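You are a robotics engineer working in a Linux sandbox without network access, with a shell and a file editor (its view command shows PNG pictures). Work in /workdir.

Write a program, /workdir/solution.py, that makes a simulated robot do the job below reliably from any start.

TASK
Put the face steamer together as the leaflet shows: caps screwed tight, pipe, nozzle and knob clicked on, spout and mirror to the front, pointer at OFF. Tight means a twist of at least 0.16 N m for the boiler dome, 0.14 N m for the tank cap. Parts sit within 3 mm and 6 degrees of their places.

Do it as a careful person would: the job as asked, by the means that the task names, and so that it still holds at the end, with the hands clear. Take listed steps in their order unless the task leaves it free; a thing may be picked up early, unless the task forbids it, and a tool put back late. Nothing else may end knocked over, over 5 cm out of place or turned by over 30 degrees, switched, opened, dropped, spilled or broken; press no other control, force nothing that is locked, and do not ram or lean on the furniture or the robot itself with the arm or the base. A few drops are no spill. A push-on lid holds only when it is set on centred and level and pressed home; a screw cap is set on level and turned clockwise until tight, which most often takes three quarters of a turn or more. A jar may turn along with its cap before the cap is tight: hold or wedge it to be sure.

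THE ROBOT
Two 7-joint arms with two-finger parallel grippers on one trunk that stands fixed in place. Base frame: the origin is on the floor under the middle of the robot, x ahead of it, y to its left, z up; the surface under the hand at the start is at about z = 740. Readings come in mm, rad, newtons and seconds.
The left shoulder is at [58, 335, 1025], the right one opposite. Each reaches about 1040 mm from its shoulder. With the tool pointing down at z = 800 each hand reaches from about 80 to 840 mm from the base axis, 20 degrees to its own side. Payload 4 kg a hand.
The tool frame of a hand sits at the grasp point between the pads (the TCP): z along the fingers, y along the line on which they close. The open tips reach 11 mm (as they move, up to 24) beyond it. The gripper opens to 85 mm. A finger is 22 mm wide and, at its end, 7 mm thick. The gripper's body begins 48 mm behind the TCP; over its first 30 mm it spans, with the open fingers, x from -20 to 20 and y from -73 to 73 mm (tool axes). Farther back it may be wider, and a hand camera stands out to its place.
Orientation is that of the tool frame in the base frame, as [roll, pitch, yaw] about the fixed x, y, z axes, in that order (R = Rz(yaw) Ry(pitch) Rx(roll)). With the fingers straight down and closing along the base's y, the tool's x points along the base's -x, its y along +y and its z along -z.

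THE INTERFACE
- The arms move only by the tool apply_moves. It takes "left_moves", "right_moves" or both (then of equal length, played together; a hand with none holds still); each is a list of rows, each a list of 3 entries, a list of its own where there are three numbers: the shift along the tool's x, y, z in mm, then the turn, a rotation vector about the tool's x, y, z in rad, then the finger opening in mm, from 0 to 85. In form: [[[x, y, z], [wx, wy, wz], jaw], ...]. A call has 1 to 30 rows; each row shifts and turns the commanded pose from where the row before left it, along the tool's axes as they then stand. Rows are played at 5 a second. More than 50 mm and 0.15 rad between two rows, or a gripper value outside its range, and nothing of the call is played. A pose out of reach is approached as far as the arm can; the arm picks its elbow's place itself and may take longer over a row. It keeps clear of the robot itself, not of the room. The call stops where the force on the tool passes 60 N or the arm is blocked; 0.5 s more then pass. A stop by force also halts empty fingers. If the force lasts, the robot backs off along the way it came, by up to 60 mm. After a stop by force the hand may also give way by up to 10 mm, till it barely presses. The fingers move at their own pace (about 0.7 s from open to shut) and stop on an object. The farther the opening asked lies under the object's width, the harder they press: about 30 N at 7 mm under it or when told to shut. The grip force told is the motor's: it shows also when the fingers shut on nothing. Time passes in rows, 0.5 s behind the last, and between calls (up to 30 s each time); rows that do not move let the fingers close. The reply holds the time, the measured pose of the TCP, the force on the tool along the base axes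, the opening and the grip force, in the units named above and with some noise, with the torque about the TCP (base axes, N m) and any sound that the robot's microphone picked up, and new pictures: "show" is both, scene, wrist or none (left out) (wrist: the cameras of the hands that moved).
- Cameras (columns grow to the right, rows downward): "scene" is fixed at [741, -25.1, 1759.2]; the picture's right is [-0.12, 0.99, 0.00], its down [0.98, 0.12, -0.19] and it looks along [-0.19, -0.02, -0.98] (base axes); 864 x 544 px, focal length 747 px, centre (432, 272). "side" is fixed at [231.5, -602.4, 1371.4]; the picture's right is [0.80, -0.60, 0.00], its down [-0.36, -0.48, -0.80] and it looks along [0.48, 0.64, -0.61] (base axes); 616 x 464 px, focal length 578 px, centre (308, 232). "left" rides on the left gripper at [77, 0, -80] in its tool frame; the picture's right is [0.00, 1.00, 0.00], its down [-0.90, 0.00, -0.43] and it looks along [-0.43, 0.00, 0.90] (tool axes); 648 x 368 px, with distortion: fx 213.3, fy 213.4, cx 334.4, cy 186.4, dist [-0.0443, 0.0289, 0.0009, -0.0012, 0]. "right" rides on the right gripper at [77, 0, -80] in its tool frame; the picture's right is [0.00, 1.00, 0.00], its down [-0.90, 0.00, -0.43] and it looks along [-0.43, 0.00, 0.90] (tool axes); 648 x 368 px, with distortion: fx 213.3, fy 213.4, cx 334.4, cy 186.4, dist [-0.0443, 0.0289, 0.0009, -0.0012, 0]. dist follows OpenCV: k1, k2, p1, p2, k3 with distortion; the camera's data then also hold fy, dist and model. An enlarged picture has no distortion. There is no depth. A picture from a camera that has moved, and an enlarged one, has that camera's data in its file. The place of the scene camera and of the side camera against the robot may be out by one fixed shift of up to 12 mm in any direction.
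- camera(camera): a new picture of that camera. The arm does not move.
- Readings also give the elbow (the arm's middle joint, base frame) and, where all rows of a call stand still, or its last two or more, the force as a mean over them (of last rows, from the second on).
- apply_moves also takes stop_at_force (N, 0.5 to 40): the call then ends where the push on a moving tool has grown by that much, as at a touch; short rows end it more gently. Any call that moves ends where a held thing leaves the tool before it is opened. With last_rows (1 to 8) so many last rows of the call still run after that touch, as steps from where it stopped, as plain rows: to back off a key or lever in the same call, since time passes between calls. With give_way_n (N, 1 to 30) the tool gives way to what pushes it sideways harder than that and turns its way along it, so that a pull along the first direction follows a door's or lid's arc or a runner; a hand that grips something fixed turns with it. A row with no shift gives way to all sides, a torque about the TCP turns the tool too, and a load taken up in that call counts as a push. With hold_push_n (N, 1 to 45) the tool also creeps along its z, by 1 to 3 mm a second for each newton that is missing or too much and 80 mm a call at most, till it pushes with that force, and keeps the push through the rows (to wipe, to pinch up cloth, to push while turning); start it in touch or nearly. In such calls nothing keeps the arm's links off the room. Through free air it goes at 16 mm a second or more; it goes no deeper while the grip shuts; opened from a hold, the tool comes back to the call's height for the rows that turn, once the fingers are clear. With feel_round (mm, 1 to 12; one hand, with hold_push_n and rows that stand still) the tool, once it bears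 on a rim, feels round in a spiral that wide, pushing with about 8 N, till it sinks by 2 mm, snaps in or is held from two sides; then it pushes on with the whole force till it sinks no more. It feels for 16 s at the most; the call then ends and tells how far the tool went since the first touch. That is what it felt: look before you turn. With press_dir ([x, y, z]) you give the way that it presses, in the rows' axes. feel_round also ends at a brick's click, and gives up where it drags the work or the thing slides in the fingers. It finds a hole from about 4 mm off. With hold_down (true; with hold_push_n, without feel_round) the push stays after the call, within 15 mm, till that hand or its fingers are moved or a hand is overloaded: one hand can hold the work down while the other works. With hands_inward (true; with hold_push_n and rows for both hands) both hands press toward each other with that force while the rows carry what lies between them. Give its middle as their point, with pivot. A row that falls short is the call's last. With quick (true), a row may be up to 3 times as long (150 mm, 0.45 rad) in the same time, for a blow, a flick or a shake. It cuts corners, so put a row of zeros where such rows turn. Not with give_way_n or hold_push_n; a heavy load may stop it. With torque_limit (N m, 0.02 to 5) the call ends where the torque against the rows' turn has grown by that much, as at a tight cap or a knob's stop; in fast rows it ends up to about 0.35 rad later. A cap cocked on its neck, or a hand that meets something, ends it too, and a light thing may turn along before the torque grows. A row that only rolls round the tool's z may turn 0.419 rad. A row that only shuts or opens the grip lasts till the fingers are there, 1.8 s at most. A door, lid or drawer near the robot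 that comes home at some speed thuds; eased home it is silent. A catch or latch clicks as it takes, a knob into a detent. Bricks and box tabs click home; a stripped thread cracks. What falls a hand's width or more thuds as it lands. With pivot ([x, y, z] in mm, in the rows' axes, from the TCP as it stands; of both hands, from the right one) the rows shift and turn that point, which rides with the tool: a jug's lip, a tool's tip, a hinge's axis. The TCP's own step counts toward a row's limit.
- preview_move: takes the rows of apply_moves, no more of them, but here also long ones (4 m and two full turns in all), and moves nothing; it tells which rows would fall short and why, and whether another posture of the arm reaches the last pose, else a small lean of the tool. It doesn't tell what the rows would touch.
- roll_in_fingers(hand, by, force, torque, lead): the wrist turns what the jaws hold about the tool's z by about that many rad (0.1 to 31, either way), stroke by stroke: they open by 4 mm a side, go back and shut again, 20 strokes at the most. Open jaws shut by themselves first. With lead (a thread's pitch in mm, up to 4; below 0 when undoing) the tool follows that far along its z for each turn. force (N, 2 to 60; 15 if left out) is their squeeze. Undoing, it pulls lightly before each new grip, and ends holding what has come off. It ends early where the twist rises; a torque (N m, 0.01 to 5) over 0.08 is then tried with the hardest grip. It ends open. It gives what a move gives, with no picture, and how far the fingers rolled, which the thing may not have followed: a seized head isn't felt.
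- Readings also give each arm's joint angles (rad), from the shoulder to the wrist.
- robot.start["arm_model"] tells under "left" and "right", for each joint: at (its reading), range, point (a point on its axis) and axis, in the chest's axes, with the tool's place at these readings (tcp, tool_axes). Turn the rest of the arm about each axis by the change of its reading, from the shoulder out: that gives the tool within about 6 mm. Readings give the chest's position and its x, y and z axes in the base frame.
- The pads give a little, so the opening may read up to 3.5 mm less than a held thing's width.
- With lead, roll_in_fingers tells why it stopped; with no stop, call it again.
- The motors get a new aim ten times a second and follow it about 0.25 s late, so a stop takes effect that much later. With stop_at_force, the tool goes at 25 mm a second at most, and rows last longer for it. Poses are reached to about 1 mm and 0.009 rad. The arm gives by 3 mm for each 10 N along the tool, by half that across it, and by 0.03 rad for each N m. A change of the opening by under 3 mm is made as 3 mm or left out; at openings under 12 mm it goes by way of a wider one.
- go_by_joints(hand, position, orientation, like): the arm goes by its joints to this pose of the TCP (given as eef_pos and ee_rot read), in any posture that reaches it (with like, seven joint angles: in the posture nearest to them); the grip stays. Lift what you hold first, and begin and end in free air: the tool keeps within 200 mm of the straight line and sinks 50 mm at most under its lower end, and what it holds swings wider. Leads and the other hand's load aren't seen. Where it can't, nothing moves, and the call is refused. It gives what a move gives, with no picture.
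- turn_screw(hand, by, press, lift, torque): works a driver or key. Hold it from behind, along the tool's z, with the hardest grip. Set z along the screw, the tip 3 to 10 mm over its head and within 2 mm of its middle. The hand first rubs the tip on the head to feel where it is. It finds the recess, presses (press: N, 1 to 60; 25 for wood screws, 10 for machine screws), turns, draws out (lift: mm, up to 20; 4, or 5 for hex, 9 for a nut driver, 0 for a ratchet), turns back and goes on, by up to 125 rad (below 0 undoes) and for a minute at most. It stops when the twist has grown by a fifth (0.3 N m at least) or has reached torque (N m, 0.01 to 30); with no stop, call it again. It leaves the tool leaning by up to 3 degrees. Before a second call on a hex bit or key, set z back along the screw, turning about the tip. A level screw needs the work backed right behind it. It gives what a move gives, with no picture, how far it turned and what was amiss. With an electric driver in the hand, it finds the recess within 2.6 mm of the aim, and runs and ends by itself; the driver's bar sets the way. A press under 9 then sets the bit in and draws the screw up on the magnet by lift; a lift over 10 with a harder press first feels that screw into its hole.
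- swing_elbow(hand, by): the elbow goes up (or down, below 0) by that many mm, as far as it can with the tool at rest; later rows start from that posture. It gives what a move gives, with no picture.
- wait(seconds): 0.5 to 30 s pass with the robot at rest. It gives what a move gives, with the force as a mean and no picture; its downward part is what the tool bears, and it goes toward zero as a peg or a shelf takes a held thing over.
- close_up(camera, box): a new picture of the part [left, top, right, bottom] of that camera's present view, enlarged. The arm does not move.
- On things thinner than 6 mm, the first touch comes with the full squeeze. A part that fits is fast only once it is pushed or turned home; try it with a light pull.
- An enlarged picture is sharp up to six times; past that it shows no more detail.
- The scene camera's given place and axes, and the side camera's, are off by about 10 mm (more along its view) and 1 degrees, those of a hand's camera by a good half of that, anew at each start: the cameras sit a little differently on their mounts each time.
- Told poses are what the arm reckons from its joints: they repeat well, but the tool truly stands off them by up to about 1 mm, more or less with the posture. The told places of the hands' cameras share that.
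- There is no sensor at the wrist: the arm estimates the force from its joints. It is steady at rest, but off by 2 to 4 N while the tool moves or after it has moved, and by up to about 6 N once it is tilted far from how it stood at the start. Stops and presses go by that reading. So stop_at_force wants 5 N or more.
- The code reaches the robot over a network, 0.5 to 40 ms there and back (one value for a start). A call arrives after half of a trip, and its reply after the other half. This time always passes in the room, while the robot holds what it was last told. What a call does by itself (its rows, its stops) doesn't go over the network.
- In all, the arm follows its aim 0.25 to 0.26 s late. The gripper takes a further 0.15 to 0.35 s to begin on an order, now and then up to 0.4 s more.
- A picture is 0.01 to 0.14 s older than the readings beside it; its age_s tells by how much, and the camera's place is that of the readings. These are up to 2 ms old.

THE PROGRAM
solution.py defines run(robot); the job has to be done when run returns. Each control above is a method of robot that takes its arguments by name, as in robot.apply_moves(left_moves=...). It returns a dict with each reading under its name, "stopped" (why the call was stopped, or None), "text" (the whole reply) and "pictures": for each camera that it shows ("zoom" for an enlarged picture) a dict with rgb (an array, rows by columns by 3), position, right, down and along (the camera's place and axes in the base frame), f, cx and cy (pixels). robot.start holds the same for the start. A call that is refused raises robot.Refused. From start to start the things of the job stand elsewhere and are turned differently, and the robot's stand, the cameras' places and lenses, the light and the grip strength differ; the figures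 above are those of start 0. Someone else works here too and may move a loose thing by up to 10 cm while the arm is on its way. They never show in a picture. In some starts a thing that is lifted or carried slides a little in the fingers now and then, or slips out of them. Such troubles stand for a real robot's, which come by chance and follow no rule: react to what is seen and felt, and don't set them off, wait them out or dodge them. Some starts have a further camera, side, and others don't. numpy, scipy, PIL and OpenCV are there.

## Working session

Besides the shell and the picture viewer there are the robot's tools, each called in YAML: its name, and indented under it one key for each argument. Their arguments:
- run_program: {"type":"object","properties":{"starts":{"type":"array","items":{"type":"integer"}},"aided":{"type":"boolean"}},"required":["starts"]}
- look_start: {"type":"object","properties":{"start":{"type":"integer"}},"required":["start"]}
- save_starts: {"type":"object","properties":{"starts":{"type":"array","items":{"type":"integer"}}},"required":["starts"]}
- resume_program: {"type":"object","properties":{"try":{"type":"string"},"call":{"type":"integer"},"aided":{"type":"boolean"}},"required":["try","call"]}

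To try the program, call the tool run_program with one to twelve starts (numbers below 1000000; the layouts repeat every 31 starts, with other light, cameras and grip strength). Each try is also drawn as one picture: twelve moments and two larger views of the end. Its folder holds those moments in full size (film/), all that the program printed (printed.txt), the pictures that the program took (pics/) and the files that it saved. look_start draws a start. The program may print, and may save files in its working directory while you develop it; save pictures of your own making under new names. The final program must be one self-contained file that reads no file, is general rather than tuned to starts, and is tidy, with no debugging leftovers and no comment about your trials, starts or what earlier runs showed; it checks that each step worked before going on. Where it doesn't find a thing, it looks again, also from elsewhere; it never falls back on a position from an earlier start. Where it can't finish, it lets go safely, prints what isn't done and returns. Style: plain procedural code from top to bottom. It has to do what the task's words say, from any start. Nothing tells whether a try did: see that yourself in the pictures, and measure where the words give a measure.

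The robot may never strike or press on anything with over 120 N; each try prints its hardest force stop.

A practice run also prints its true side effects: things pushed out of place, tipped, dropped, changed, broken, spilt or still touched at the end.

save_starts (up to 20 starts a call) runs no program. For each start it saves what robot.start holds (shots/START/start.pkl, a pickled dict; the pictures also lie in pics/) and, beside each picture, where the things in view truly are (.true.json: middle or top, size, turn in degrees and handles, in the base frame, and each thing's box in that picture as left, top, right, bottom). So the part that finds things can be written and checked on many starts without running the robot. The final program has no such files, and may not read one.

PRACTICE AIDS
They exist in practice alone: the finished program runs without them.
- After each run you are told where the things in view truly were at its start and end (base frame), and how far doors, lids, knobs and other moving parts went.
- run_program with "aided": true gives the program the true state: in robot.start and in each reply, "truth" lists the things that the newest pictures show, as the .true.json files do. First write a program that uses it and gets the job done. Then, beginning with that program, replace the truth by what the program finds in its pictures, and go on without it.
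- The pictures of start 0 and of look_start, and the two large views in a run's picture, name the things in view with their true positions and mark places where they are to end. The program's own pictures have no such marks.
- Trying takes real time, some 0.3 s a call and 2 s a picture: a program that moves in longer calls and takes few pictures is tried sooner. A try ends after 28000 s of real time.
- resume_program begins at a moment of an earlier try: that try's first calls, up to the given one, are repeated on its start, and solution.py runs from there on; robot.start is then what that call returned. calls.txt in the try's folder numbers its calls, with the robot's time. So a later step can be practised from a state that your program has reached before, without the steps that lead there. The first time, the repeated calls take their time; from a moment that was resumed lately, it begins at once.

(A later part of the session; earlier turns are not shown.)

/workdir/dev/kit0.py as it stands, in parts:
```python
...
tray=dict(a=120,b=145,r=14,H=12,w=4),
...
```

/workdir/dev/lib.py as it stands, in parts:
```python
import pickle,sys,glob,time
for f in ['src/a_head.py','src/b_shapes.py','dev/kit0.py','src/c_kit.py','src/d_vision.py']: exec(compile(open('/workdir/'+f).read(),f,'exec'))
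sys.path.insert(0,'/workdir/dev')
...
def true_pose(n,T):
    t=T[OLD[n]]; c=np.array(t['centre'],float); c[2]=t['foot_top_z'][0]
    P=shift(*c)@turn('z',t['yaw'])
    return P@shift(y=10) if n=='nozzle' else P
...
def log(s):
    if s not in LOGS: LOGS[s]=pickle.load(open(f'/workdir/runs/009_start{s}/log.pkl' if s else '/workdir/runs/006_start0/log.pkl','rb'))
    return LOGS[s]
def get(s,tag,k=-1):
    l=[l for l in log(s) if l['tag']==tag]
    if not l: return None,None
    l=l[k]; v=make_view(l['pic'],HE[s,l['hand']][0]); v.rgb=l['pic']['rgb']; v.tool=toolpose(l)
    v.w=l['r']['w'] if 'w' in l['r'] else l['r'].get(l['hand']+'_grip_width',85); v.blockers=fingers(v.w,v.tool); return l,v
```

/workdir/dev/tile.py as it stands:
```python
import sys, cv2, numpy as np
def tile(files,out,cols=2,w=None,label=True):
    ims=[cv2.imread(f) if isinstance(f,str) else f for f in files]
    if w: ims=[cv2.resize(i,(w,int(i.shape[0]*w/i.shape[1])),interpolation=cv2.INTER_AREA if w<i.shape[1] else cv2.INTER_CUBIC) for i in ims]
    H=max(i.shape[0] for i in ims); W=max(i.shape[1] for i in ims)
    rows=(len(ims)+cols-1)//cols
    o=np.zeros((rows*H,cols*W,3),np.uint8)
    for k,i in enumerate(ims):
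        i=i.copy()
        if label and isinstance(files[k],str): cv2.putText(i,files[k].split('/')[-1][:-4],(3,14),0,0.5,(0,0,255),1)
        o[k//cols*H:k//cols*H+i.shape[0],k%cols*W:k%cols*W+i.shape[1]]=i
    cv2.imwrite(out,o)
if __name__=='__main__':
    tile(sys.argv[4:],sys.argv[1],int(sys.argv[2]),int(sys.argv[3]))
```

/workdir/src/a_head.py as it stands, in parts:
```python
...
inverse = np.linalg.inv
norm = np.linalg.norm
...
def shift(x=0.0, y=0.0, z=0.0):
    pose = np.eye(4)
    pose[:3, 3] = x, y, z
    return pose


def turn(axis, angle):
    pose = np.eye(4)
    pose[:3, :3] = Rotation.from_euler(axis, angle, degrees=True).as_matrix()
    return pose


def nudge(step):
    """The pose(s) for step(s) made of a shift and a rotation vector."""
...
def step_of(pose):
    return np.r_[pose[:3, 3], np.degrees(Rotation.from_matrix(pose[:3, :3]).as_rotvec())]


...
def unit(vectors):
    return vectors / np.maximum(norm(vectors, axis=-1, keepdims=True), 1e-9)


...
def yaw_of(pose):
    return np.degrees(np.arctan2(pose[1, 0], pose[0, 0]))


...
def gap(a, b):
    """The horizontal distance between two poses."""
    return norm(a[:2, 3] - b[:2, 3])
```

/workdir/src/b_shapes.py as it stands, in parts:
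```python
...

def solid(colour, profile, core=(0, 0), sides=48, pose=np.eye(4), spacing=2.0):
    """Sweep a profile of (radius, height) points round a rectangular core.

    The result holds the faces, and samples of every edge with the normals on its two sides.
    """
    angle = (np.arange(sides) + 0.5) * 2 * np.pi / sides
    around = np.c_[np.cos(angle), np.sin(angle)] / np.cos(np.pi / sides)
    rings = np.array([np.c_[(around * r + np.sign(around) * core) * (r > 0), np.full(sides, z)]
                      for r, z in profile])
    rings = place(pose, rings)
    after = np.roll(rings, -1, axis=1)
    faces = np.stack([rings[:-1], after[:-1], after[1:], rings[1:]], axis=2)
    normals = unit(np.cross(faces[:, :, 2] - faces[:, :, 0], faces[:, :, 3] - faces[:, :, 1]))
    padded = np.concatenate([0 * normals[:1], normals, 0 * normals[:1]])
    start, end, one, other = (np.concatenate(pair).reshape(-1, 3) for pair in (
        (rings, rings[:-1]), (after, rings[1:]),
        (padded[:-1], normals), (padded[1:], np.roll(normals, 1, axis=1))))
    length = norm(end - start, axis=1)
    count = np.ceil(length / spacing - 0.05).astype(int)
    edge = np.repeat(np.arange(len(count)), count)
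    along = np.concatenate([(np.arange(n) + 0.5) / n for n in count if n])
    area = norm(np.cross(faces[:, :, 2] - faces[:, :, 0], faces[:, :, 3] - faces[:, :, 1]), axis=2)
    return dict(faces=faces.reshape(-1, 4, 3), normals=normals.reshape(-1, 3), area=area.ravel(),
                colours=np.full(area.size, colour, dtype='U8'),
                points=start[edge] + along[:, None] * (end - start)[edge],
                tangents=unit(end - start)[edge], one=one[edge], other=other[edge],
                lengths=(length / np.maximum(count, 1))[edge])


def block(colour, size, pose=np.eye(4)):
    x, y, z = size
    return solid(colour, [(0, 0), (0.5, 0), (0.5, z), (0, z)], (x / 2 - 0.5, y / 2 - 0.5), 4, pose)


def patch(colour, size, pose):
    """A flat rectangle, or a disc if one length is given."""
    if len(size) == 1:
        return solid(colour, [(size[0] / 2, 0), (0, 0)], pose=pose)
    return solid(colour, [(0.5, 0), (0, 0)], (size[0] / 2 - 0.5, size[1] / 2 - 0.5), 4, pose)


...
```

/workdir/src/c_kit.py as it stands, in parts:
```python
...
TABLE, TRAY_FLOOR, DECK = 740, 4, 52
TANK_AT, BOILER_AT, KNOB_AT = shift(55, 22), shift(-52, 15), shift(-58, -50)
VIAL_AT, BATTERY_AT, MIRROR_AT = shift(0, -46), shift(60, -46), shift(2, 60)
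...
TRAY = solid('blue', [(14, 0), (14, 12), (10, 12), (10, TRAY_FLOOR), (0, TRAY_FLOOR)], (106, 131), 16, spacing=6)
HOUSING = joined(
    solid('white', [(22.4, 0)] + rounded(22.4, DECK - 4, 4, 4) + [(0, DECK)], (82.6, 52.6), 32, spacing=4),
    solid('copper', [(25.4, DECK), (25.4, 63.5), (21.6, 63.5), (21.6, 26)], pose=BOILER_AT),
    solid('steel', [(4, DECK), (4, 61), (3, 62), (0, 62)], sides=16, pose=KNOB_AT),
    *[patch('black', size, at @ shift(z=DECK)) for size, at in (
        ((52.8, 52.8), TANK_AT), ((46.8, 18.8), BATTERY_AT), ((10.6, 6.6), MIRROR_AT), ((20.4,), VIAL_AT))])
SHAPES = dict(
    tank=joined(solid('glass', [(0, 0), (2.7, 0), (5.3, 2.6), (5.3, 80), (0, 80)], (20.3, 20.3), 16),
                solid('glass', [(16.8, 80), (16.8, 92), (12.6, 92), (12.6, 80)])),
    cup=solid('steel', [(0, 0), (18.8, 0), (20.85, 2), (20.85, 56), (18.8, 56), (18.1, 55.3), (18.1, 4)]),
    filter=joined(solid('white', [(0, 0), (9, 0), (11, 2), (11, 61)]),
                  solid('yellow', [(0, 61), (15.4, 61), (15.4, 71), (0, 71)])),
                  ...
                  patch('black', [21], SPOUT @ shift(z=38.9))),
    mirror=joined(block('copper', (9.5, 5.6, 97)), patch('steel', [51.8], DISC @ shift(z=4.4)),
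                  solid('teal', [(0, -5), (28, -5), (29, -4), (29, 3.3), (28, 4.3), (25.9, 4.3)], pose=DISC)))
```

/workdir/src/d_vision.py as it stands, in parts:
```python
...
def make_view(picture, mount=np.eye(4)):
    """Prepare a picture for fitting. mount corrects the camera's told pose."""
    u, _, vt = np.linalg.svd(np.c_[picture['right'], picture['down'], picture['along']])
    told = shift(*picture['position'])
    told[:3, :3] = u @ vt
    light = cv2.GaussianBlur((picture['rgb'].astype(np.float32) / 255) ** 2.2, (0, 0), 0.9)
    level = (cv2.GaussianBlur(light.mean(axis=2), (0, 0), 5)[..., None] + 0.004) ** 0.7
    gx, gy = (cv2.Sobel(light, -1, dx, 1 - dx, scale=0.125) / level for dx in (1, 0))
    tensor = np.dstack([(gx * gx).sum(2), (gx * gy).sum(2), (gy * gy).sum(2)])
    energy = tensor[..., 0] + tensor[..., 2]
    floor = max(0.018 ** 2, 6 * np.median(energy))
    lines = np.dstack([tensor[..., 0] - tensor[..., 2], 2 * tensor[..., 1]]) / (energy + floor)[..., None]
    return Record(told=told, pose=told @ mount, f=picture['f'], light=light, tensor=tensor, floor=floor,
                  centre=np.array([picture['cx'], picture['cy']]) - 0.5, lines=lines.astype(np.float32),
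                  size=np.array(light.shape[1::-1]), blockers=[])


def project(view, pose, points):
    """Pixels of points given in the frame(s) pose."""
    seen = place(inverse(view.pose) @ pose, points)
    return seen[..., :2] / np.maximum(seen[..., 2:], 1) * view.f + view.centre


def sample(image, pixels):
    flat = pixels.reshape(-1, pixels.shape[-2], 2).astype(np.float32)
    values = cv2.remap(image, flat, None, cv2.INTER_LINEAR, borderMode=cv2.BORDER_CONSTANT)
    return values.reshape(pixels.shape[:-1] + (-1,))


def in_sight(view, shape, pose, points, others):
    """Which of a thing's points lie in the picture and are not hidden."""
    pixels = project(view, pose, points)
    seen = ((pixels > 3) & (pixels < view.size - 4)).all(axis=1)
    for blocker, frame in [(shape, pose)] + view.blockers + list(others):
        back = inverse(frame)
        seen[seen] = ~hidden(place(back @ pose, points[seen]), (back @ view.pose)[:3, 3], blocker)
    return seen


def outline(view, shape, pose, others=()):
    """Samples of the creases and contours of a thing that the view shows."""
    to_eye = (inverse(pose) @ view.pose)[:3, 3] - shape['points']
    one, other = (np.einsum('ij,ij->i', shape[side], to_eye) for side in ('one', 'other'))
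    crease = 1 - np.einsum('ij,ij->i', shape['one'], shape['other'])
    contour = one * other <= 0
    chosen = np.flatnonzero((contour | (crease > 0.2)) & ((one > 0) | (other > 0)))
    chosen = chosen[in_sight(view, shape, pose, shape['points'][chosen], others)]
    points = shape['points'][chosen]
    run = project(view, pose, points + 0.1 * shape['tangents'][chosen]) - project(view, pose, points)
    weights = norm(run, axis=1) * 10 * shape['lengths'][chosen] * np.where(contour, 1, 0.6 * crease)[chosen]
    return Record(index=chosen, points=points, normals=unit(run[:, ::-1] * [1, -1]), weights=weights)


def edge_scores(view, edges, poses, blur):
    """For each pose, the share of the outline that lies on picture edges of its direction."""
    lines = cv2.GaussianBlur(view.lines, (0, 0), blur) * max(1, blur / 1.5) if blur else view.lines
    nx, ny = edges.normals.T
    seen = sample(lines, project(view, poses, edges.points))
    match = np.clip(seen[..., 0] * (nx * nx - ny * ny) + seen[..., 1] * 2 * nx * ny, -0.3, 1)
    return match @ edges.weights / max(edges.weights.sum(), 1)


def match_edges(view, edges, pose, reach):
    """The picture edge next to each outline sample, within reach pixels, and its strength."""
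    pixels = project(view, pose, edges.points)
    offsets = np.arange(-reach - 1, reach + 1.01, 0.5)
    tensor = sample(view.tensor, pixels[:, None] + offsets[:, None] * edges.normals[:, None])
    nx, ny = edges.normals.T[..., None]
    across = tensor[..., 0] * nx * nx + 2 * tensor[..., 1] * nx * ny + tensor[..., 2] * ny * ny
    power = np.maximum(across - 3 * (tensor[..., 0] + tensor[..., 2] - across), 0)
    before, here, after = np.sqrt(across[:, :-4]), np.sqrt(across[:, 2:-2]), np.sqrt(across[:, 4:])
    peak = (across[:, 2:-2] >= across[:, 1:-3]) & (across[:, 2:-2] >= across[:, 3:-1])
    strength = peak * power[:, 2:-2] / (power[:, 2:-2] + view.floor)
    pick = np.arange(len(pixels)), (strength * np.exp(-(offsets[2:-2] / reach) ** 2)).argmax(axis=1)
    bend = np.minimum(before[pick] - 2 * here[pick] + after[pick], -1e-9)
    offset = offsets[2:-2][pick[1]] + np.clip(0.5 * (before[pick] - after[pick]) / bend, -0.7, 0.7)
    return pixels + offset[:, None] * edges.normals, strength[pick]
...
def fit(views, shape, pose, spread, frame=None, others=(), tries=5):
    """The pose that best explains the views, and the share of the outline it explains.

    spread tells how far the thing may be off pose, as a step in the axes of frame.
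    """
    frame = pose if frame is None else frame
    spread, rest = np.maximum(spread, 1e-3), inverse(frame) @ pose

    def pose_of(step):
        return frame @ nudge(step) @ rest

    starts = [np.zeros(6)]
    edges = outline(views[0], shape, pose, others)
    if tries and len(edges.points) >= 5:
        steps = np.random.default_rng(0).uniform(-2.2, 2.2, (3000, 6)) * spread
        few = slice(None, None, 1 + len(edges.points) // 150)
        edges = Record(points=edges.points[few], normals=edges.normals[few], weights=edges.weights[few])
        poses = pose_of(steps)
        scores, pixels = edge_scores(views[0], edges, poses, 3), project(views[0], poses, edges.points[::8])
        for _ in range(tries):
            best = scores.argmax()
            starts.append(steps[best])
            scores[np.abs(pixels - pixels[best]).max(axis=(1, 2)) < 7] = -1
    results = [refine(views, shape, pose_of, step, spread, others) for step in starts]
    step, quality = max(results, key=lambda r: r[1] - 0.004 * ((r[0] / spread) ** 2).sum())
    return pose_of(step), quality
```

```bash
cd /workdir; python3 - <<'E'
s=open('src/b_shapes.py').read()
s=s.replace("""    return dict(faces=faces.reshape(-1, 4, 3), normals=normals.reshape(-1, 3), area=area.ravel(),
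                colours=np.full(area.size, colour, dtype='U8'),
                points""","""    faces, normals, random = faces.reshape(-1, 4, 3), normals.reshape(-1, 3), np.random.default_rng(0)
    face = random.choice(area.size, int(area.sum() / 6 / spacing ** 2), p=area.ravel() / area.sum())
    return dict(faces=faces, normals=normals,
                spots=np.einsum('ij,ijk->ik', random.dirichlet(np.ones(4) / 2, len(face)), faces[face]),
                spot_normals=normals[face], spot_colours=np.tile(COLOURS[colour], (len(face), 1)),
                points""")
s=s.replace("""    The result holds the faces, and samples of every edge with the normals on its two sides.
""","""    The result holds the faces, coloured spots on them, and samples of every edge with the
    normals on its two sides.
""")
s=s.replace("""def solid(colour""","""# Log red / green, log blue / green and log brightness against the picture, then their spreads.
COLOURS = dict(
    teal=(-1.3, 0, 0, 0.35, 0.25, 3), orange=(1.15, -1, -0.5, 0.35, 0.45, 3), yellow=(0.35, -2, 0, 0.3, 0.6, 3),
    white=(0, 0, 0.9, 0.22, 0.22, 0.7), pale=(0, -0.4, 0.9, 0.25, 0.25, 0.8), black=(-0.1, 0.2, -1.6, 0.3, 0.25, 0.7),
    brown=(0.75, -0.15, -1.4, 0.45, 0.3, 0.8), green=(-0.85, -0.7, -1.8, 0.35, 0.4, 0.9),
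    copper=(0.4, -0.2, -0.6, 0.5, 0.35, 1.5), steel=(-0.05, 0.1, 0, 0.3, 0.25, 3),
    glass=(-0.75, 0.55, 0, 0.25, 0.22, 0.8), blue=(-0.45, 0.42, -0.4, 0.25, 0.22, 2))


def solid(colour""")
open('src/b_shapes.py','w').write(s)
s=open('src/d_vision.py').read()
s=s.replace("""    return Record(told=told, pose=told @ mount, f=picture['f'], light=light, tensor""","""    red, green, blue = np.log(light + 0.01).transpose(2, 0, 1)
    brightness = (red + green + blue) / 3
    hues = np.dstack([red - green, blue - green, brightness - np.median(brightness)])
    return Record(told=told, pose=told @ mount, f=picture['f'], hues=hues, tensor""")
s=s.replace("""def outline(view, shape, pose, others=()):
    \"\"\"Samples of the creases and contours of a thing that the view shows.\"\"\"""","""def thinned(indices, most):
    return indices if len(indices) <= most else np.random.default_rng(0).choice(indices, most, replace=False)


def outline(view, shape, pose, others=(), most=900):
    \"\"\"Samples of the creases and contours of a thing that the view shows.\"\"\"""")
s=s.replace("""    chosen = np.flatnonzero((contour | (crease > 0.2)) & ((one > 0) | (other > 0)))
""","""    chosen = thinned(np.flatnonzero((contour | (crease > 0.2)) & ((one > 0) | (other > 0))), most)
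""")
s=s.replace("""def edge_scores(view, edges, poses, blur):
    \"\"\"For each pose, the share of the outline that lies on picture edges of its direction.\"\"\"
    lines = cv2.GaussianBlur(view.lines, (0, 0), blur) * max(1, blur / 1.5) if blur else view.lines
    nx, ny = edges.normals.T
    seen = sample(lines, project(view, poses, edges.points))
    match = np.clip(seen[..., 0] * (nx * nx - ny * ny) + seen[..., 1] * 2 * nx * ny, -0.3, 1)
    return match @ edges.weights / max(edges.weights.sum(), 1)
""","""def edge_scores(view, edges, poses, blur):
    \"\"\"For each pose, the share of the outline that lies on picture edges of its direction.\"\"\"
    if len(edges.points) < 5:
        return np.zeros(poses.shape[:-2])
    if blur not in view.blurred:
        view.blurred[blur] = cv2.GaussianBlur(view.lines, (0, 0), blur) * max(1, blur / 2)
    nx, ny = edges.normals.T
    seen = sample(view.blurred[blur], project(view, poses, edges.points))
    match = np.clip(seen[..., 0] * (nx * nx - ny * ny) + seen[..., 1] * 2 * nx * ny, -0.3, 1)
    return match @ edges.weights / edges.weights.sum()


def colour_scores(view, shape, pose, poses, others=(), most=400):
    \"\"\"For each of the poses near pose, the share of the surface that has its colour.\"\"\"
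    facing = np.einsum('ij,ij->i', shape['spot_normals'], unit((inverse(pose) @ view.pose)[:3, 3] - shape['spots']))
    chosen = thinned(np.flatnonzero(facing > 0.15), most)
    chosen = chosen[in_sight(view, shape, pose, shape['spots'][chosen], others)]
    if len(chosen) < 5:
        return np.zeros(poses.shape[:-2])
    colours = shape['spot_colours'][chosen]
    off = (sample(view.hues, project(view, poses, shape['spots'][chosen])) - colours[:, :3]) / colours[:, 3:]
    return np.exp(-0.5 * (off ** 2).sum(axis=-1)) @ facing[chosen] / facing[chosen].sum()
""")
s=s.replace("blockers=[])","blurred={}, blockers=[])")
s=s.replace("""    edges = outline(views[0], shape, pose, others)
    if tries and""","""    edges = outline(views[0], shape, pose, others, 220)
    if tries and""").replace("""        few = slice(None, None, 1 + len(edges.points) // 150)
        edges = Record(points=edges.points[few], normals=edges.normals[few], weights=edges.weights[few])
""","")
s=s.rstrip()+'''


def best_yaw(view, shape, pose, others=()):
    """The thing turned about its axis so that it looks most like the picture."""
    poses = [pose @ turn('z', yaw) for yaw in range(0, 360, 10)]
    return max(poses, key=lambda p: edge_scores(view, outline(view, shape, p, others), p, 2)
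               + colour_scores(view, shape, p, p, others))


def search(view, shape, rests, middle, reach, ground, slack=1.0, count=4):
    """Look for a thing that rests in one of the given poses on the ground around middle.

    Returns (score, pose) of the best few places, best first.
    """
    size = np.ptp(shape['points'], axis=0)[:2].max()
    distance = norm(view.pose[:3, 3] - [middle[0], middle[1], TABLE])
    pitch = max(size / 12, 3)
    cells = int(0.2 * distance / pitch)
    offsets = np.mgrid[-cells:cells + 1, -cells:cells + 1, :1].reshape(3, -1).T * pitch
    moves = nudge(np.c_[offsets, 0 * offsets])
    tiles = int(np.ceil(reach / pitch / (2 * cells + 1) - 0.5))
    blur = int(np.clip(0.6 * pitch * view.f / distance, 2, 12))
    scores, poses = [], []
    for x, y in np.mgrid[-tiles:tiles + 1, -tiles:tiles + 1].reshape(2, -1).T * (2 * cells + 1) * pitch + middle:
        for rest in rests:
            pose = shift(x, y, TABLE + 2) @ rest
            if (abs(project(view, pose, np.zeros((1, 3))) - view.size / 2) > view.size / 2 + 0.2 * view.f).any():
                break
            trials = moves @ pose
            whole = Record(**{**vars(view), 'size': np.array([1e9, 1e9]), 'blockers': []})
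            scores.append(edge_scores(view, outline(whole, shape, pose, most=110), trials, blur)
                          + colour_scores(whole, shape, pose, trials, most=70))
            poses.append(trials)
    if not scores:
        return []
    scores, poses = np.concatenate(scores), np.concatenate(poses)
    scores[norm(poses[:, :2, 3] - middle, axis=1) > reach] = -1
    found = []
    for _ in range(count):
        pose = poses[scores.argmax()]
        near = norm(poses[:, :2, 3] - pose[:2, 3], axis=1) < size / 2
        scores[near & (poses[:, :3, 0] @ pose[:3, 0] > 0.7)] = -1
        pose = shift(z=ground(pose) - TABLE - 2) @ pose
        spread = [0.7 * pitch, 0.7 * pitch, slack, slack / 10, slack / 10, 7 * (len(rests) > 1)]
        pose, quality = fit([view], shape, pose, spread, shift(*pose[:3, 3]), tries=2)
        found.append((quality + colour_scores(view, shape, pose, pose), pose))
    return sorted(found, key=lambda entry: -entry[0])

'''
open('src/d_vision.py','w').write(s)
E
python3 - <<'E'
s=open('/workdir/src/d_vision.py').read()
s=s.replace("""    pixels = project(view, pose, points)
    seen = ((pixels > 3) & (pixels < view.size - 4)).all(axis=1)
""","""    seen = (abs(project(view, pose, points) - view.size / 2) < view.size / 2 + view.margin).all(axis=1)
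""").replace("blurred={}, blockers=[])","margin=-4, blurred={}, blockers=[])").replace("""            whole = Record(**{**vars(view), 'size': np.array([1e9, 1e9]), 'blockers': []})
""","").replace("""    scores, poses = [], []
""","""    whole = Record(**{**vars(view), 'margin': np.inf, 'blockers': []})
    scores, poses = [], []
""")
open('/workdir/src/d_vision.py','w').write(s)
E
cat > dev/t_scene.py <<'E'
exec(open('/workdir/dev/lib.py').read())
import json
for s in range(0,20):
    st=pickle.load(open(f'shots/{s}/start.pkl','rb')); v=make_view(st['pictures']['scene'])
    T=json.load(open(glob.glob(f'shots/{s}/pics/*scene.true.json')[0]))['things']; t=time.time()
    H=true_pose('housing',{a['name'].split()[-1]:a for a in T})
    r=search(v,HOUSING,[turn('z',y) for y in range(0,360,20)],np.array([600,0]),500,lambda p:TABLE,8,6); t1=time.time()
    r2=search(v,TRAY,[turn('z',y) for y in range(0,180,15)],np.array([600,0]),600,lambda p:TABLE,8,8)
    print(s,'%.1f %.1f'%(t1-t,time.time()-t1),step_of(inverse(H)@r[0][1]).round(),[(round(float(a),2),int(gap(p,H))) for a,p in r[:4]],[(round(float(a),2),p[:2,3].astype(int).tolist(),int(yaw_of(p))) for a,p in r2[:5]])
E
export OMP_NUM_THREADS=1 OPENBLAS_NUM_THREADS=1; python3 dev/t_scene.py
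```

```text
0 1.1 0.6 [-22.  -2.   5.  -0.   0.  -0.] [(1.48, 22), (0.98, 22), (0.78, 250), (0.7, 62)] [(1.29, [617, -215], 88), (1.28, [622, 296], 92), (0.98, [643, -196], 0), (0.97, [592, -190], 179), (0.91, [644, 291], 178)]
1 1.1 0.6 [-1. 14. 19.  0. -0.  0.] [(1.44, 13), (0.93, 13), (0.72, 314), (0.63, 83)] [(1.3, [645, 359], 88), (1.22, [627, -178], 88), (0.91, [595, -205], 178), (0.91, [670, 341], -1), (0.9, [655, -204], -1)]
2 1.0 0.6 [ -8. -15.  10.   0.  -0.  -1.] [(1.62, 17), (0.91, 17), (0.76, 304), (0.74, 277)] [(1.22, [603, 332], 87), (1.13, [590, -191], 89), (0.92, [634, 356], -2), (0.9, [631, 308], 177), (0.72, [564, -216], 179)]
3 1.2 0.6 [19.  6.  7.  0. -0.  0.] [(1.48, 19), (0.98, 19), (0.57, 54), (0.57, 48)] [(1.19, [673, -296], 82), (1.14, [668, 261], 91), (0.88, [642, -319], 173), (0.84, [696, -327], -6), (0.82, [697, 288], 1)]
4 1.2 0.6 [ 5. 16.  7.  0. -0.  1.] [(1.45, 17), (0.89, 17), (0.66, 320), (0.6, 13)] [(1.19, [682, 210], 89), (1.07, [681, -328], 87), (0.8, [657, 186], 177), (0.79, [654, 189], 0), (0.73, [655, -357], 177)]
5 1.1 0.6 [-10.  -5.   2.  -0.   0.  -1.] [(1.55, 11), (0.93, 11), (0.76, 289), (0.75, 269)] [(1.0, [659, -222], 81), (0.92, [663, 320], 89), (0.73, [628, -245], 171), (0.73, [657, -198], 12), (0.65, [698, 288], 150)]
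6 1.2 0.6 [-12.   1.   3.   0.   0.  -1.] [(1.45, 12), (0.75, 291), (0.69, 299), (0.69, 40)] [(1.26, [612, -262], 94), (1.07, [637, 256], 86), (0.83, [585, -241], 5), (0.76, [585, -247], -179), (0.72, [607, 233], 174)]
7 1.2 0.6 [-25. -15. -10.   0.   0.   1.] [(1.53, 29), (0.82, 254), (0.81, 288), (0.77, 26)] [(1.14, [651, 298], 94), (0.97, [632, -255], 79), (0.85, [670, 324], 4), (0.73, [632, 291], 171), (0.71, [650, -243], 13)]
8 1.1 0.6 [-1.  3. -3.  0.  0. -1.] [(1.39, 3), (0.81, 3), (0.65, 568), (0.64, 275)] [(1.01, [665, -224], 96), (0.84, [680, 310], 88), (0.68, [705, 284], 177), (0.68, [707, 336], -2), (0.62, [697, -195], 0)]
9 1.0 0.6 [ 10.   6. -15.   0.   0.   0.] [(1.54, 11), (0.9, 11), (0.76, 313), (0.75, 307)] [(1.33, [670, -287], 88), (0.98, [670, 243], 90), (0.9, [643, -311], 178), (0.83, [645, 273], 0), (0.83, [645, 273], -179)]
10 1.1 0.6 [-7. -8. -4. -0.  0.  1.] [(1.51, 10), (0.98, 10), (0.73, 214), (0.67, 222)] [(1.18, [600, 343], 97), (1.14, [594, -221], 85), (0.9, [626, -196], 175), (0.86, [570, -191], -5), (0.74, [627, 364], 7)]
11 1.0 0.6 [ 1.  9.  8. -0.  0.  0.] [(1.47, 8), (0.98, 8), (0.71, 239), (0.69, 270)] [(1.34, [672, -267], 81), (1.28, [677, 262], 86), (0.96, [700, -292], -7), (0.93, [705, 237], 176), (0.86, [641, -289], 170)]
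12 1.0 0.5 [ 4. -5.  6. -1.  0. -0.] [(1.47, 5), (0.94, 5), (0.65, 239), (0.59, 57)] [(1.37, [614, -330], 84), (1.24, [607, 219], 88), (0.96, [645, -309], -7), (0.93, [637, 201], 178), (0.91, [637, 200], 0)]
13 1.0 0.6 [ 7.  2.  5.  0. -0.  0.] [(1.59, 7), (0.8, 242), (0.73, 271), (0.62, 24)] [(1.14, [623, 252], 91), (1.09, [630, -258], 87), (0.85, [598, 278], 1), (0.78, [661, -285], -2), (0.76, [594, 274], 179)]
14 1.0 0.5 [-9. -2. 18.  1.  0. -0.] [(1.45, 9), (0.89, 8), (0.76, 265), (0.7, 276)] [(1.06, [636, -267], 78), (0.98, [667, 272], 89), (0.76, [642, 298], 179), (0.7, [640, 298], 0), (0.67, [614, -239], -9)]
15 1.0 0.5 [ 9.  5. -2.  1. -0.  0.] [(1.49, 10), (0.93, 10), (0.61, 261), (0.6, 51)] [(0.95, [672, -322], 93), (0.81, [671, 197], 90), (0.64, [645, 225], 0), (0.59, [644, 225], -179), (0.58, [644, -305], 178)]
16 1.1 0.6 [ 14. -20.  -5.  -0.  -0.  -1.] [(1.51, 24), (0.98, 24), (0.71, 53), (0.71, 278)] [(1.28, [651, 195], 88), (1.06, [622, -343], 85), (0.92, [625, 171], 178), (0.88, [626, 170], -1), (0.72, [598, -327], 177)]
17 1.0 0.6 [ 0. 16.  7.  0.  0. -0.] [(1.58, 16), (0.75, 395), (0.74, 33), (0.71, 291)] [(1.12, [675, -279], 90), (0.9, [696, 254], 88), (0.79, [645, -247], 177), (0.79, [703, -251], -3), (0.74, [726, 279], -1)]
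18 0.9 0.5 [-14.  10.   4.   0.  -0.  -0.] [(1.49, 17), (0.94, 17), (0.63, 78), (0.63, 48)] [(1.26, [630, 223], 89), (1.01, [618, -321], 92), (0.84, [659, 199], 179), (0.83, [661, 199], 0), (0.78, [666, -303], 179)]
19 0.9 0.5 [-14.  -2.   2.   0.   0.  -1.] [(1.56, 13), (0.97, 13), (0.8, 250), (0.74, 53)] [(1.35, [596, -298], 88), (1.14, [598, 227], 83), (0.87, [621, -271], -1), (0.84, [567, -321], 178), (0.81, [625, 202], 173)]
```

```bash
cd /workdir; cat > dev/t_over.py <<'E'
exec(open('/workdir/dev/lib.py').read())
SYM=dict(tank=90,battery=180,nozzle=360,mirror=360)
RES={}
for s in range(1,9):
  for k in(0,1):
    l,v=get(s,'overview',k); T=l['r']['truth']; t=time.time()
    tr=true_pose('vial' if k else 'cucumber',T)
    r=search(v,TRAY,[turn('z',y) for y in range(0,180,15)],tr[:2,3],90,lambda p:TABLE,1,3); tray=r[0][1]
    for n in SHAPES:
        rests=[shift(z=7*(n=='ring'))@turn('z',y) for y in range(0,SYM.get(n,1),30 if n!='tank' else 22)]
        r=search(v,SHAPES[n],rests,tray[:2,3],200,lambda p:TABLE+4,.5,4); P=true_pose(n,T)
        if (n in 'tank filter cap battery vial knob mirror')!=k: RES.setdefault(n+' absent',[]).append('%.2f'%r[0][0]); continue
        Q=r[0][1]
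        if n=='knob': Q=best_yaw(v,SHAPES[n],Q)
        sym=SYM.get(n,360 if n=='knob' else 0); dy=(yaw_of(Q)-yaw_of(P)+sym/2)%sym-sym/2 if sym else 0
        ok=gap(Q,P)<4 and abs(dy)<8
        RES.setdefault(n,[]).append('%.2f/%.2f%s'%(r[0][0],max([a for a,p in r if gap(p,Q)>15]+[0]),'' if ok else '!(%.0f,%.0f)'%(gap(Q,P),dy)))
  print(s,time.time()-t,end=' ')
print()
for n in sorted(RES): print(n.ljust(16),*RES[n])
E
export OMP_NUM_THREADS=1 OPENBLAS_NUM_THREADS=1; python3 dev/t_over.py
```

```text
1 7.063784122467041 2 4.934880971908569 3 4.6078667640686035 4 4.7738847732543945 5 5.512617588043213 6 4.728447198867798 7 4.958536863327026 8 7.177292823791504 
basket           1.44/0.33 1.44/0.66 1.44/0.34 1.39/0.31 1.46/0.73 1.39/0.69 1.41/0.33 1.47/0.68
basket absent    1.30 1.32 1.33 1.07 1.32 1.25 1.33 1.14
battery          1.37/0.61 1.36/0.56 1.39/0.57 1.40/0.84 1.35/0.59 1.37/0.70 1.43/0.69 1.39/0.77
battery absent   0.51 0.48 0.52 0.80 0.66 0.45 0.73 0.64
cap              1.43/0.53 1.50/0.59 1.53/0.58 1.26/0.49 1.55/0.62 1.34/0.51 1.50/0.65 1.27/0.49
cap absent       1.13 1.09 1.11 1.04 1.10 1.08 1.05 1.13
cucumber         1.33/0.53 1.37/0.52 1.33/0.54 1.27/0.53 1.38/0.52 1.34/0.48 1.37/0.52 1.36/0.51
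cucumber absent  0.50 0.52 0.43 0.51 0.50 0.52 0.52 0.51
cup              1.57/1.07 1.54/1.08 1.50/1.16 1.33/0.83 1.52/1.05 1.50/1.16 1.41/1.01 1.55/1.07
cup absent       0.91 1.01 0.79 0.00 0.39 0.99 0.06 0.90
dome             1.46/1.06 1.46/0.91 1.42/0.78 1.30/0.72 1.49/0.80 1.39/1.05 1.54/0.84 1.47/1.01
dome absent      0.86 0.77 0.75 0.63 0.76 0.74 0.64 0.77
filter           1.49/0.74 1.52/0.41 1.53/0.79 1.49/0.53 1.50/0.57 1.52/0.62 1.45/0.48 1.51/0.62
filter absent    0.70 0.91 0.64 0.44 0.97 0.70 0.42 0.68
knob             1.00/1.00!(189,-59) 1.03/1.02!(194,90) 1.04/0.99!(188,117) 0.91/0.84 1.06/1.03!(187,-43) 0.97/0.96!(187,84) 1.01/1.00!(186,-49) 1.04/0.95
knob absent      1.06 0.98 1.02 0.97 1.01 1.04 0.96 1.04
mirror           0.82/0.81!(170,61) 0.79/0.76!(196,119) 0.83/0.73!(177,75) 0.87/0.72!(181,91) 0.78/0.71!(182,97) 0.87/0.79!(215,30) 0.88/0.81!(158,121) 0.83/0.76!(201,112)
mirror absent    0.76 0.76 0.78 0.74 0.68 0.73 0.77 0.70
nozzle           1.08/1.06!(1,-51) 1.50/0.92 1.46/0.85 1.40/0.64 1.54/0.81 1.39/1.03 1.58/0.84 1.50/1.01
nozzle absent    0.79 0.74 0.80 0.63 0.71 0.76 0.73 0.75
pipe             1.17/0.73 1.17/0.70 1.17/0.72 1.13/0.92 1.18/0.74 1.13/0.75 1.16/0.77 1.15/0.75
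pipe absent      0.65 0.70 0.76 0.75 0.68 0.78 0.74 0.63
ring             1.37/0.41 1.38/0.40 1.39/0.41 1.33/0.40 1.39/0.41 1.32/0.40 1.42/0.36 1.38/0.41
ring absent      0.26 0.28 0.27 0.40 0.25 0.28 0.31 0.27
tank             1.35/0.90 1.37/0.82 1.21/0.80 1.05/0.63 1.32/0.90 1.31/0.87 1.16/0.79 1.28/0.86
tank absent      0.59 0.60 0.65 0.30 0.48 0.51 0.33 0.49
vial             1.04/0.48 1.13/0.54 1.03/0.52 1.04/0.52 1.08/0.56 1.09/0.51 1.04/0.50 1.04/0.53
vial absent      0.65 0.61 0.65 0.52 0.63 0.64 0.55 0.63
```

```bash
cd /workdir; python3 - <<'E'
s=open('src/d_vision.py').read()
s=s.replace("""trials, blur)
                          + colour_scores""","""trials, blur)
                          * colour_scores""").replace("(quality + colour_scores(view, shape, pose, pose), pose)","(quality * colour_scores(view, shape, pose, pose), pose)")
open('src/d_vision.py','w').write(s)
s=open('src/b_shapes.py').read()
s=s.replace("blue=(-0.45, 0.42, -0.4, 0.25, 0.22, 2))","blue=(-0.45, 0.42, -0.4, 0.25, 0.22, 2),\n    shiny=(0, 0, 0, 0.8, 0.9, 3))")
open('src/b_shapes.py','w').write(s)
s=open('src/c_kit.py').read()
s=s.replace("block('copper', (9.5, 5.6, 97)), patch('steel'","block('shiny', (9.5, 5.6, 97)), patch('shiny'")
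open('src/c_kit.py','w').write(s)
E
export OMP_NUM_THREADS=1 OPENBLAS_NUM_THREADS=1; python3 dev/t_over.py
```

```text
1 7.587587594985962 2 5.637023210525513 3 5.6028196811676025 4 5.06426739692688 5 6.198255777359009 6 5.644844055175781 7 5.917717933654785 8 8.02917766571045 
basket           0.50/0.05 0.51/0.08 0.51/0.05 0.48/0.05 0.53/0.10 0.48/0.08 0.50/0.04 0.53/0.07
basket absent    0.34 0.35 0.35 0.25 0.34 0.33 0.36 0.28
battery          0.47/0.08 0.46/0.09 0.48/0.07 0.49/0.16 0.45/0.08 0.46/0.12 0.51/0.10 0.48/0.14
battery absent   0.06 0.06 0.07 0.15 0.11 0.05 0.13 0.10
cap              0.46/0.06 0.52/0.04 0.56/0.04 0.40/0.04 0.56/0.05 0.41/0.04 0.53/0.05 0.39/0.05
cap absent       0.29 0.27 0.28 0.25 0.27 0.26 0.26 0.29
cucumber         0.43/0.02 0.47/0.02 0.43/0.02 0.39/0.03 0.47/0.02 0.44/0.01 0.46/0.03 0.45/0.02
cucumber absent  0.03 0.02 0.02 0.02 0.03 0.02 0.03 0.03
cup              0.58/0.17 0.56/0.18 0.54/0.21 0.43/0.13 0.55/0.18 0.54/0.24 0.49/0.19 0.56/0.19
cup absent       0.15 0.14 0.09 0.10 0.12 0.14 0.11 0.15
dome             0.51/0.11 0.51/0.11 0.50/0.10 0.42/0.10 0.54/0.10 0.46/0.18 0.58/0.10 0.51/0.11
dome absent      0.14 0.10 0.09 0.09 0.08 0.10 0.09 0.09
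filter           0.56/0.04 0.58/0.04 0.59/0.09 0.56/0.06 0.56/0.06 0.58/0.09 0.52/0.02 0.57/0.09
filter absent    0.07 0.13 0.07 0.05 0.09 0.08 0.04 0.07
knob             0.21/0.08 0.23/0.11 0.19/0.10 0.19/0.10 0.18/0.12 0.20/0.11 0.18/0.10 0.24/0.10
knob absent      0.19 0.17 0.17 0.18 0.18 0.19 0.18 0.18
mirror           0.28/0.15 0.32/0.16 0.28/0.13!(1,-9) 0.31/0.12 0.29/0.09 0.33/0.18 0.32/0.15!(1,-9) 0.28/0.14
mirror absent    0.11 0.13 0.13 0.12 0.13 0.12 0.13 0.11
nozzle           0.53/0.19 0.57/0.15 0.53/0.16 0.48/0.10 0.59/0.14 0.48/0.14 0.63/0.14 0.57/0.14
nozzle absent    0.13 0.12 0.12 0.09 0.10 0.13 0.11 0.12
pipe             0.34/0.10 0.34/0.09 0.34/0.09 0.31/0.20 0.35/0.11 0.32/0.08 0.33/0.14 0.33/0.10
pipe absent      0.10 0.09 0.10 0.08 0.07 0.06 0.06 0.08
ring             0.46/0.01 0.47/0.01 0.48/0.01 0.44/0.04 0.48/0.01 0.43/0.02 0.50/0.03 0.47/0.02
ring absent      0.01 0.01 0.02 0.04 0.01 0.01 0.02 0.01
tank             0.44/0.06 0.44/0.07 0.35/0.05 0.28/0.03 0.40/0.07 0.41/0.07 0.33/0.05 0.39/0.06
tank absent      0.07 0.07 0.08 0.02 0.05 0.06 0.03 0.05
vial             0.27/0.05 0.31/0.05 0.26/0.06 0.27/0.06 0.29/0.07 0.29/0.06 0.27/0.06 0.27/0.06
vial absent      0.09 0.09 0.10 0.07 0.09 0.10 0.07 0.09
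```

```bash
cd /workdir; cat > dev/t_reach.py <<'E'
exec(open('/workdir/dev/lib.py').read())
import json
st=pickle.load(open('shots/0/start.pkl','rb'))
for h in('left','right'):
    m=st['arm_model'][h]
    print(h,m if h=='left' else '')
print([k for k in st if k not in('pictures','arm_model')])
for s in range(20):
    st=pickle.load(open(f'shots/{s}/start.pkl','rb'))
    T={a['name'].split()[-1]:a for a in json.load(open(glob.glob(f'shots/{s}/pics/*scene.true.json')[0]))['things']}
    H=true_pose('housing',T); L=np.array([58,335]); R=np.array([58,-335])
    d=lambda P,S:int(norm(P[:2,3]-S))
    print(s,H[:2,3],int(yaw_of(H)),'boil L/R',d(H@BOILER_AT,L),d(H@BOILER_AT,R),'tank R/L',d(H@TANK_AT,R),d(H@TANK_AT,L),'mir R/L',d(H@MIRROR_AT,R),d(H@MIRROR_AT,L),'knob R',d(H@KNOB_AT,R),'| ring',d(true_pose('ring',T),L) if 'ring' in T else 0,'knob',d(true_pose('knob',T),R) if 'knob' in T else 0, st['chest position'], 'L',np.round(st['left_eef_pos']),'R',np.round(st['right_eef_pos']))
E
python3 dev/t_reach.py
```

```text
left {'at': [-0.29147, 0.38624, -0.68731, 1.51791, 0.24906, 1.32837, 2.71992], 'range': [[-3.05433, 3.05433], [-2.19911, 2.19911], [-3.05433, 3.05433], [0.03491, 2.53073], [-3.05433, 3.05433], [-2.04204, 2.04204], [-3.05433, 3.05433]], 'point': [[60.0, 330.0, -128.4], [58.5, 335.1, 0.0], [132.5, 364.0, 194.9], [206.3, 381.0, 391.3], [388.8, 292.8, 342.4], [482.5, 250.7, 316.8], [482.2, 250.7, 149.4]], 'axis': [[0.0, 0.0, -1.0], [-0.2874, 0.9578, 0.0], [0.3608, 0.1083, 0.9263], [0.3408, 0.9092, -0.239], [0.886, -0.3956, -0.2417], [0.4078, 0.9131, 0.0001], [-0.0015, 0.0008, -1.0]], 'slides': [False, False, False, False, False, False, False], 'tcp': [482.0, 250.8, 7.3], 'tool_axes': [[-1.0, -0.0016, 0.0015], [-0.0016, 1.0, 0.0008], [-0.0015, 0.0008, -1.0]]}
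right 
['stopped', 'text', 'time', 'left_eef_pos', 'left_ee_rot', 'left_wrist_force', 'left_wrist_torque', 'left_grip_width', 'left_grip_force', 'left_joint angles', 'left_elbow', 'right_eef_pos', 'right_ee_rot', 'right_wrist_force', 'right_wrist_torque', 'right_grip_width', 'right_grip_force', 'right_joint angles', 'right_elbow', 'chest position', 'chest axes']
0 [642.  15.] -91 boil L/R 657 721 tank R/L 672 712 mir R/L 731 720 knob R 673 | ring 653 knob 677 [-0.1, -0.0, 1024.6] L [ 482.  251. 1032.] R [ 434. -152. 1075.]
1 [644.  99.] -103 boil L/R 640 778 tank R/L 703 663 mir R/L 768 691 knob R 744 | ring 670 knob 695 [-0.0, -0.1, 1024.7] L [ 503.  307. 1019.] R [ 530. -123. 1018.]
2 [593.  50.] -92 boil L/R 599 703 tank R/L 645 651 mir R/L 706 661 knob R 659 | ring 658 knob 679 [0.0, 0.0, 1024.8] L [ 399.  228. 1107.] R [ 517. -168. 1028.]
3 [680.   0.] -76 boil L/R 684 735 tank R/L 716 760 mir R/L 764 753 knob R 675 | ring 696 knob 714 [0.0, -0.1, 1024.8] L [ 435.  149. 1072.] R [ 478. -258. 1070.]
4 [645. -48.] -81 boil L/R 678 684 tank R/L 660 754 mir R/L 710 747 knob R 626 | ring 709 knob 712 [-0.1, -0.2, 1024.8] L [ 331.  550. 1051.] R [ 406. -218. 1106.]
5 [647.  48.] -81 boil L/R 639 738 tank R/L 702 705 mir R/L 757 706 knob R 684 | ring 705 knob 736 [-0.0, -0.2, 1024.7] L [ 494.  227. 1049.] R [ 500. -213. 1033.]
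6 [590. -12.] -89 boil L/R 621 663 tank R/L 615 684 mir R/L 673 687 knob R 614 | ring 668 knob 664 [-0.1, -0.3, 1024.8] L [ 488.  238. 1068.] R [ 419. -190. 1091.]
7 [663.   1.] -102 boil L/R 692 738 tank R/L 674 729 mir R/L 737 749 knob R 696 | ring 697 knob 703 [-0.0, -0.1, 1024.8] L [ 485.  245. 1046.] R [ 483. -250. 1049.]
8 [673.  54.] -95 boil L/R 675 771 tank R/L 714 716 mir R/L 775 733 knob R 727 | ring 718 knob 724 [-0.1, -0.1, 1024.7] L [ 420.  189. 1117.] R [ 431. -160. 1111.]
9 [641.  -6.] -83 boil L/R 657 704 tank R/L 671 726 mir R/L 724 725 knob R 649 | ring 704 knob 714 [-0.1, -0.1, 1025.0] L [ 501.  211. 1044.] R [ 407. -214. 1084.]
10 [646.  48.] -100 boil L/R 656 748 tank R/L 682 692 mir R/L 745 712 knob R 708 | ring 644 knob 666 [-0.0, 0.1, 1024.7] L [ 423.  179. 1065.] R [ 448. -102. 1108.]
11 [693.  13.] -89 boil L/R 703 763 tank R/L 719 757 mir R/L 776 766 knob R 712 | ring 707 knob 724 [0.1, -0.1, 1024.7] L [ 508.  192. 1041.] R [ 492. -231. 1052.]
12 [642. -53.] -99 boil L/R 695 691 tank R/L 637 745 mir R/L 697 756 knob R 645 | ring 652 knob 670 [-0.0, -0.1, 1024.8] L [ 443.  123. 1099.] R [ 404. -218. 1105.]
13 [640.   5.] -92 boil L/R 660 715 tank R/L 665 715 mir R/L 724 723 knob R 667 | ring 658 knob 688 [-0.1, -0.1, 1024.8] L [ 488.  240. 1040.] R [ 496. -221. 1022.]
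14 [658.  17.] -89 boil L/R 669 735 tank R/L 690 725 mir R/L 747 733 knob R 684 | ring 704 knob 700 [-0.1, -0.1, 1024.8] L [ 479.  256. 1066.] R [ 405. -220. 1089.]
15 [690. -52.] -92 boil L/R 730 729 tank R/L 690 788 mir R/L 745 794 knob R 677 | ring 706 knob 712 [0.0, 0.1, 1024.6] L [ 510.  188. 1036.] R [ 460. -289. 1101.]
16 [647. -60.] -88 boil L/R 692 685 tank R/L 651 759 mir R/L 704 759 knob R 630 | ring 706 knob 697 [0.1, 0.1, 1025.0] L [ 432.  625. 1032.] R [ 401. -226. 1124.]
17 [663.   4.] -95 boil L/R 684 735 tank R/L 683 733 mir R/L 742 745 knob R 689 | ring 716 knob 713 [0.0, -0.0, 1024.6] L [ 516.  173. 1042.] R [ 426. -171. 1112.]
18 [603. -50.] -99 boil L/R 659 658 tank R/L 602 712 mir R/L 663 722 knob R 614 | ring 656 knob 648 [-0.1, 0.0, 1024.8] L [ 433.  156. 1098.] R [ 462. -288. 1030.]
19 [613. -54.] -78 boil L/R 651 651 tank R/L 631 733 mir R/L 679 721 knob R 592 | ring 646 knob 651 [0.1, -0.0, 1024.6] L [ 428.  168. 1060.] R [ 410. -207. 1091.]
```

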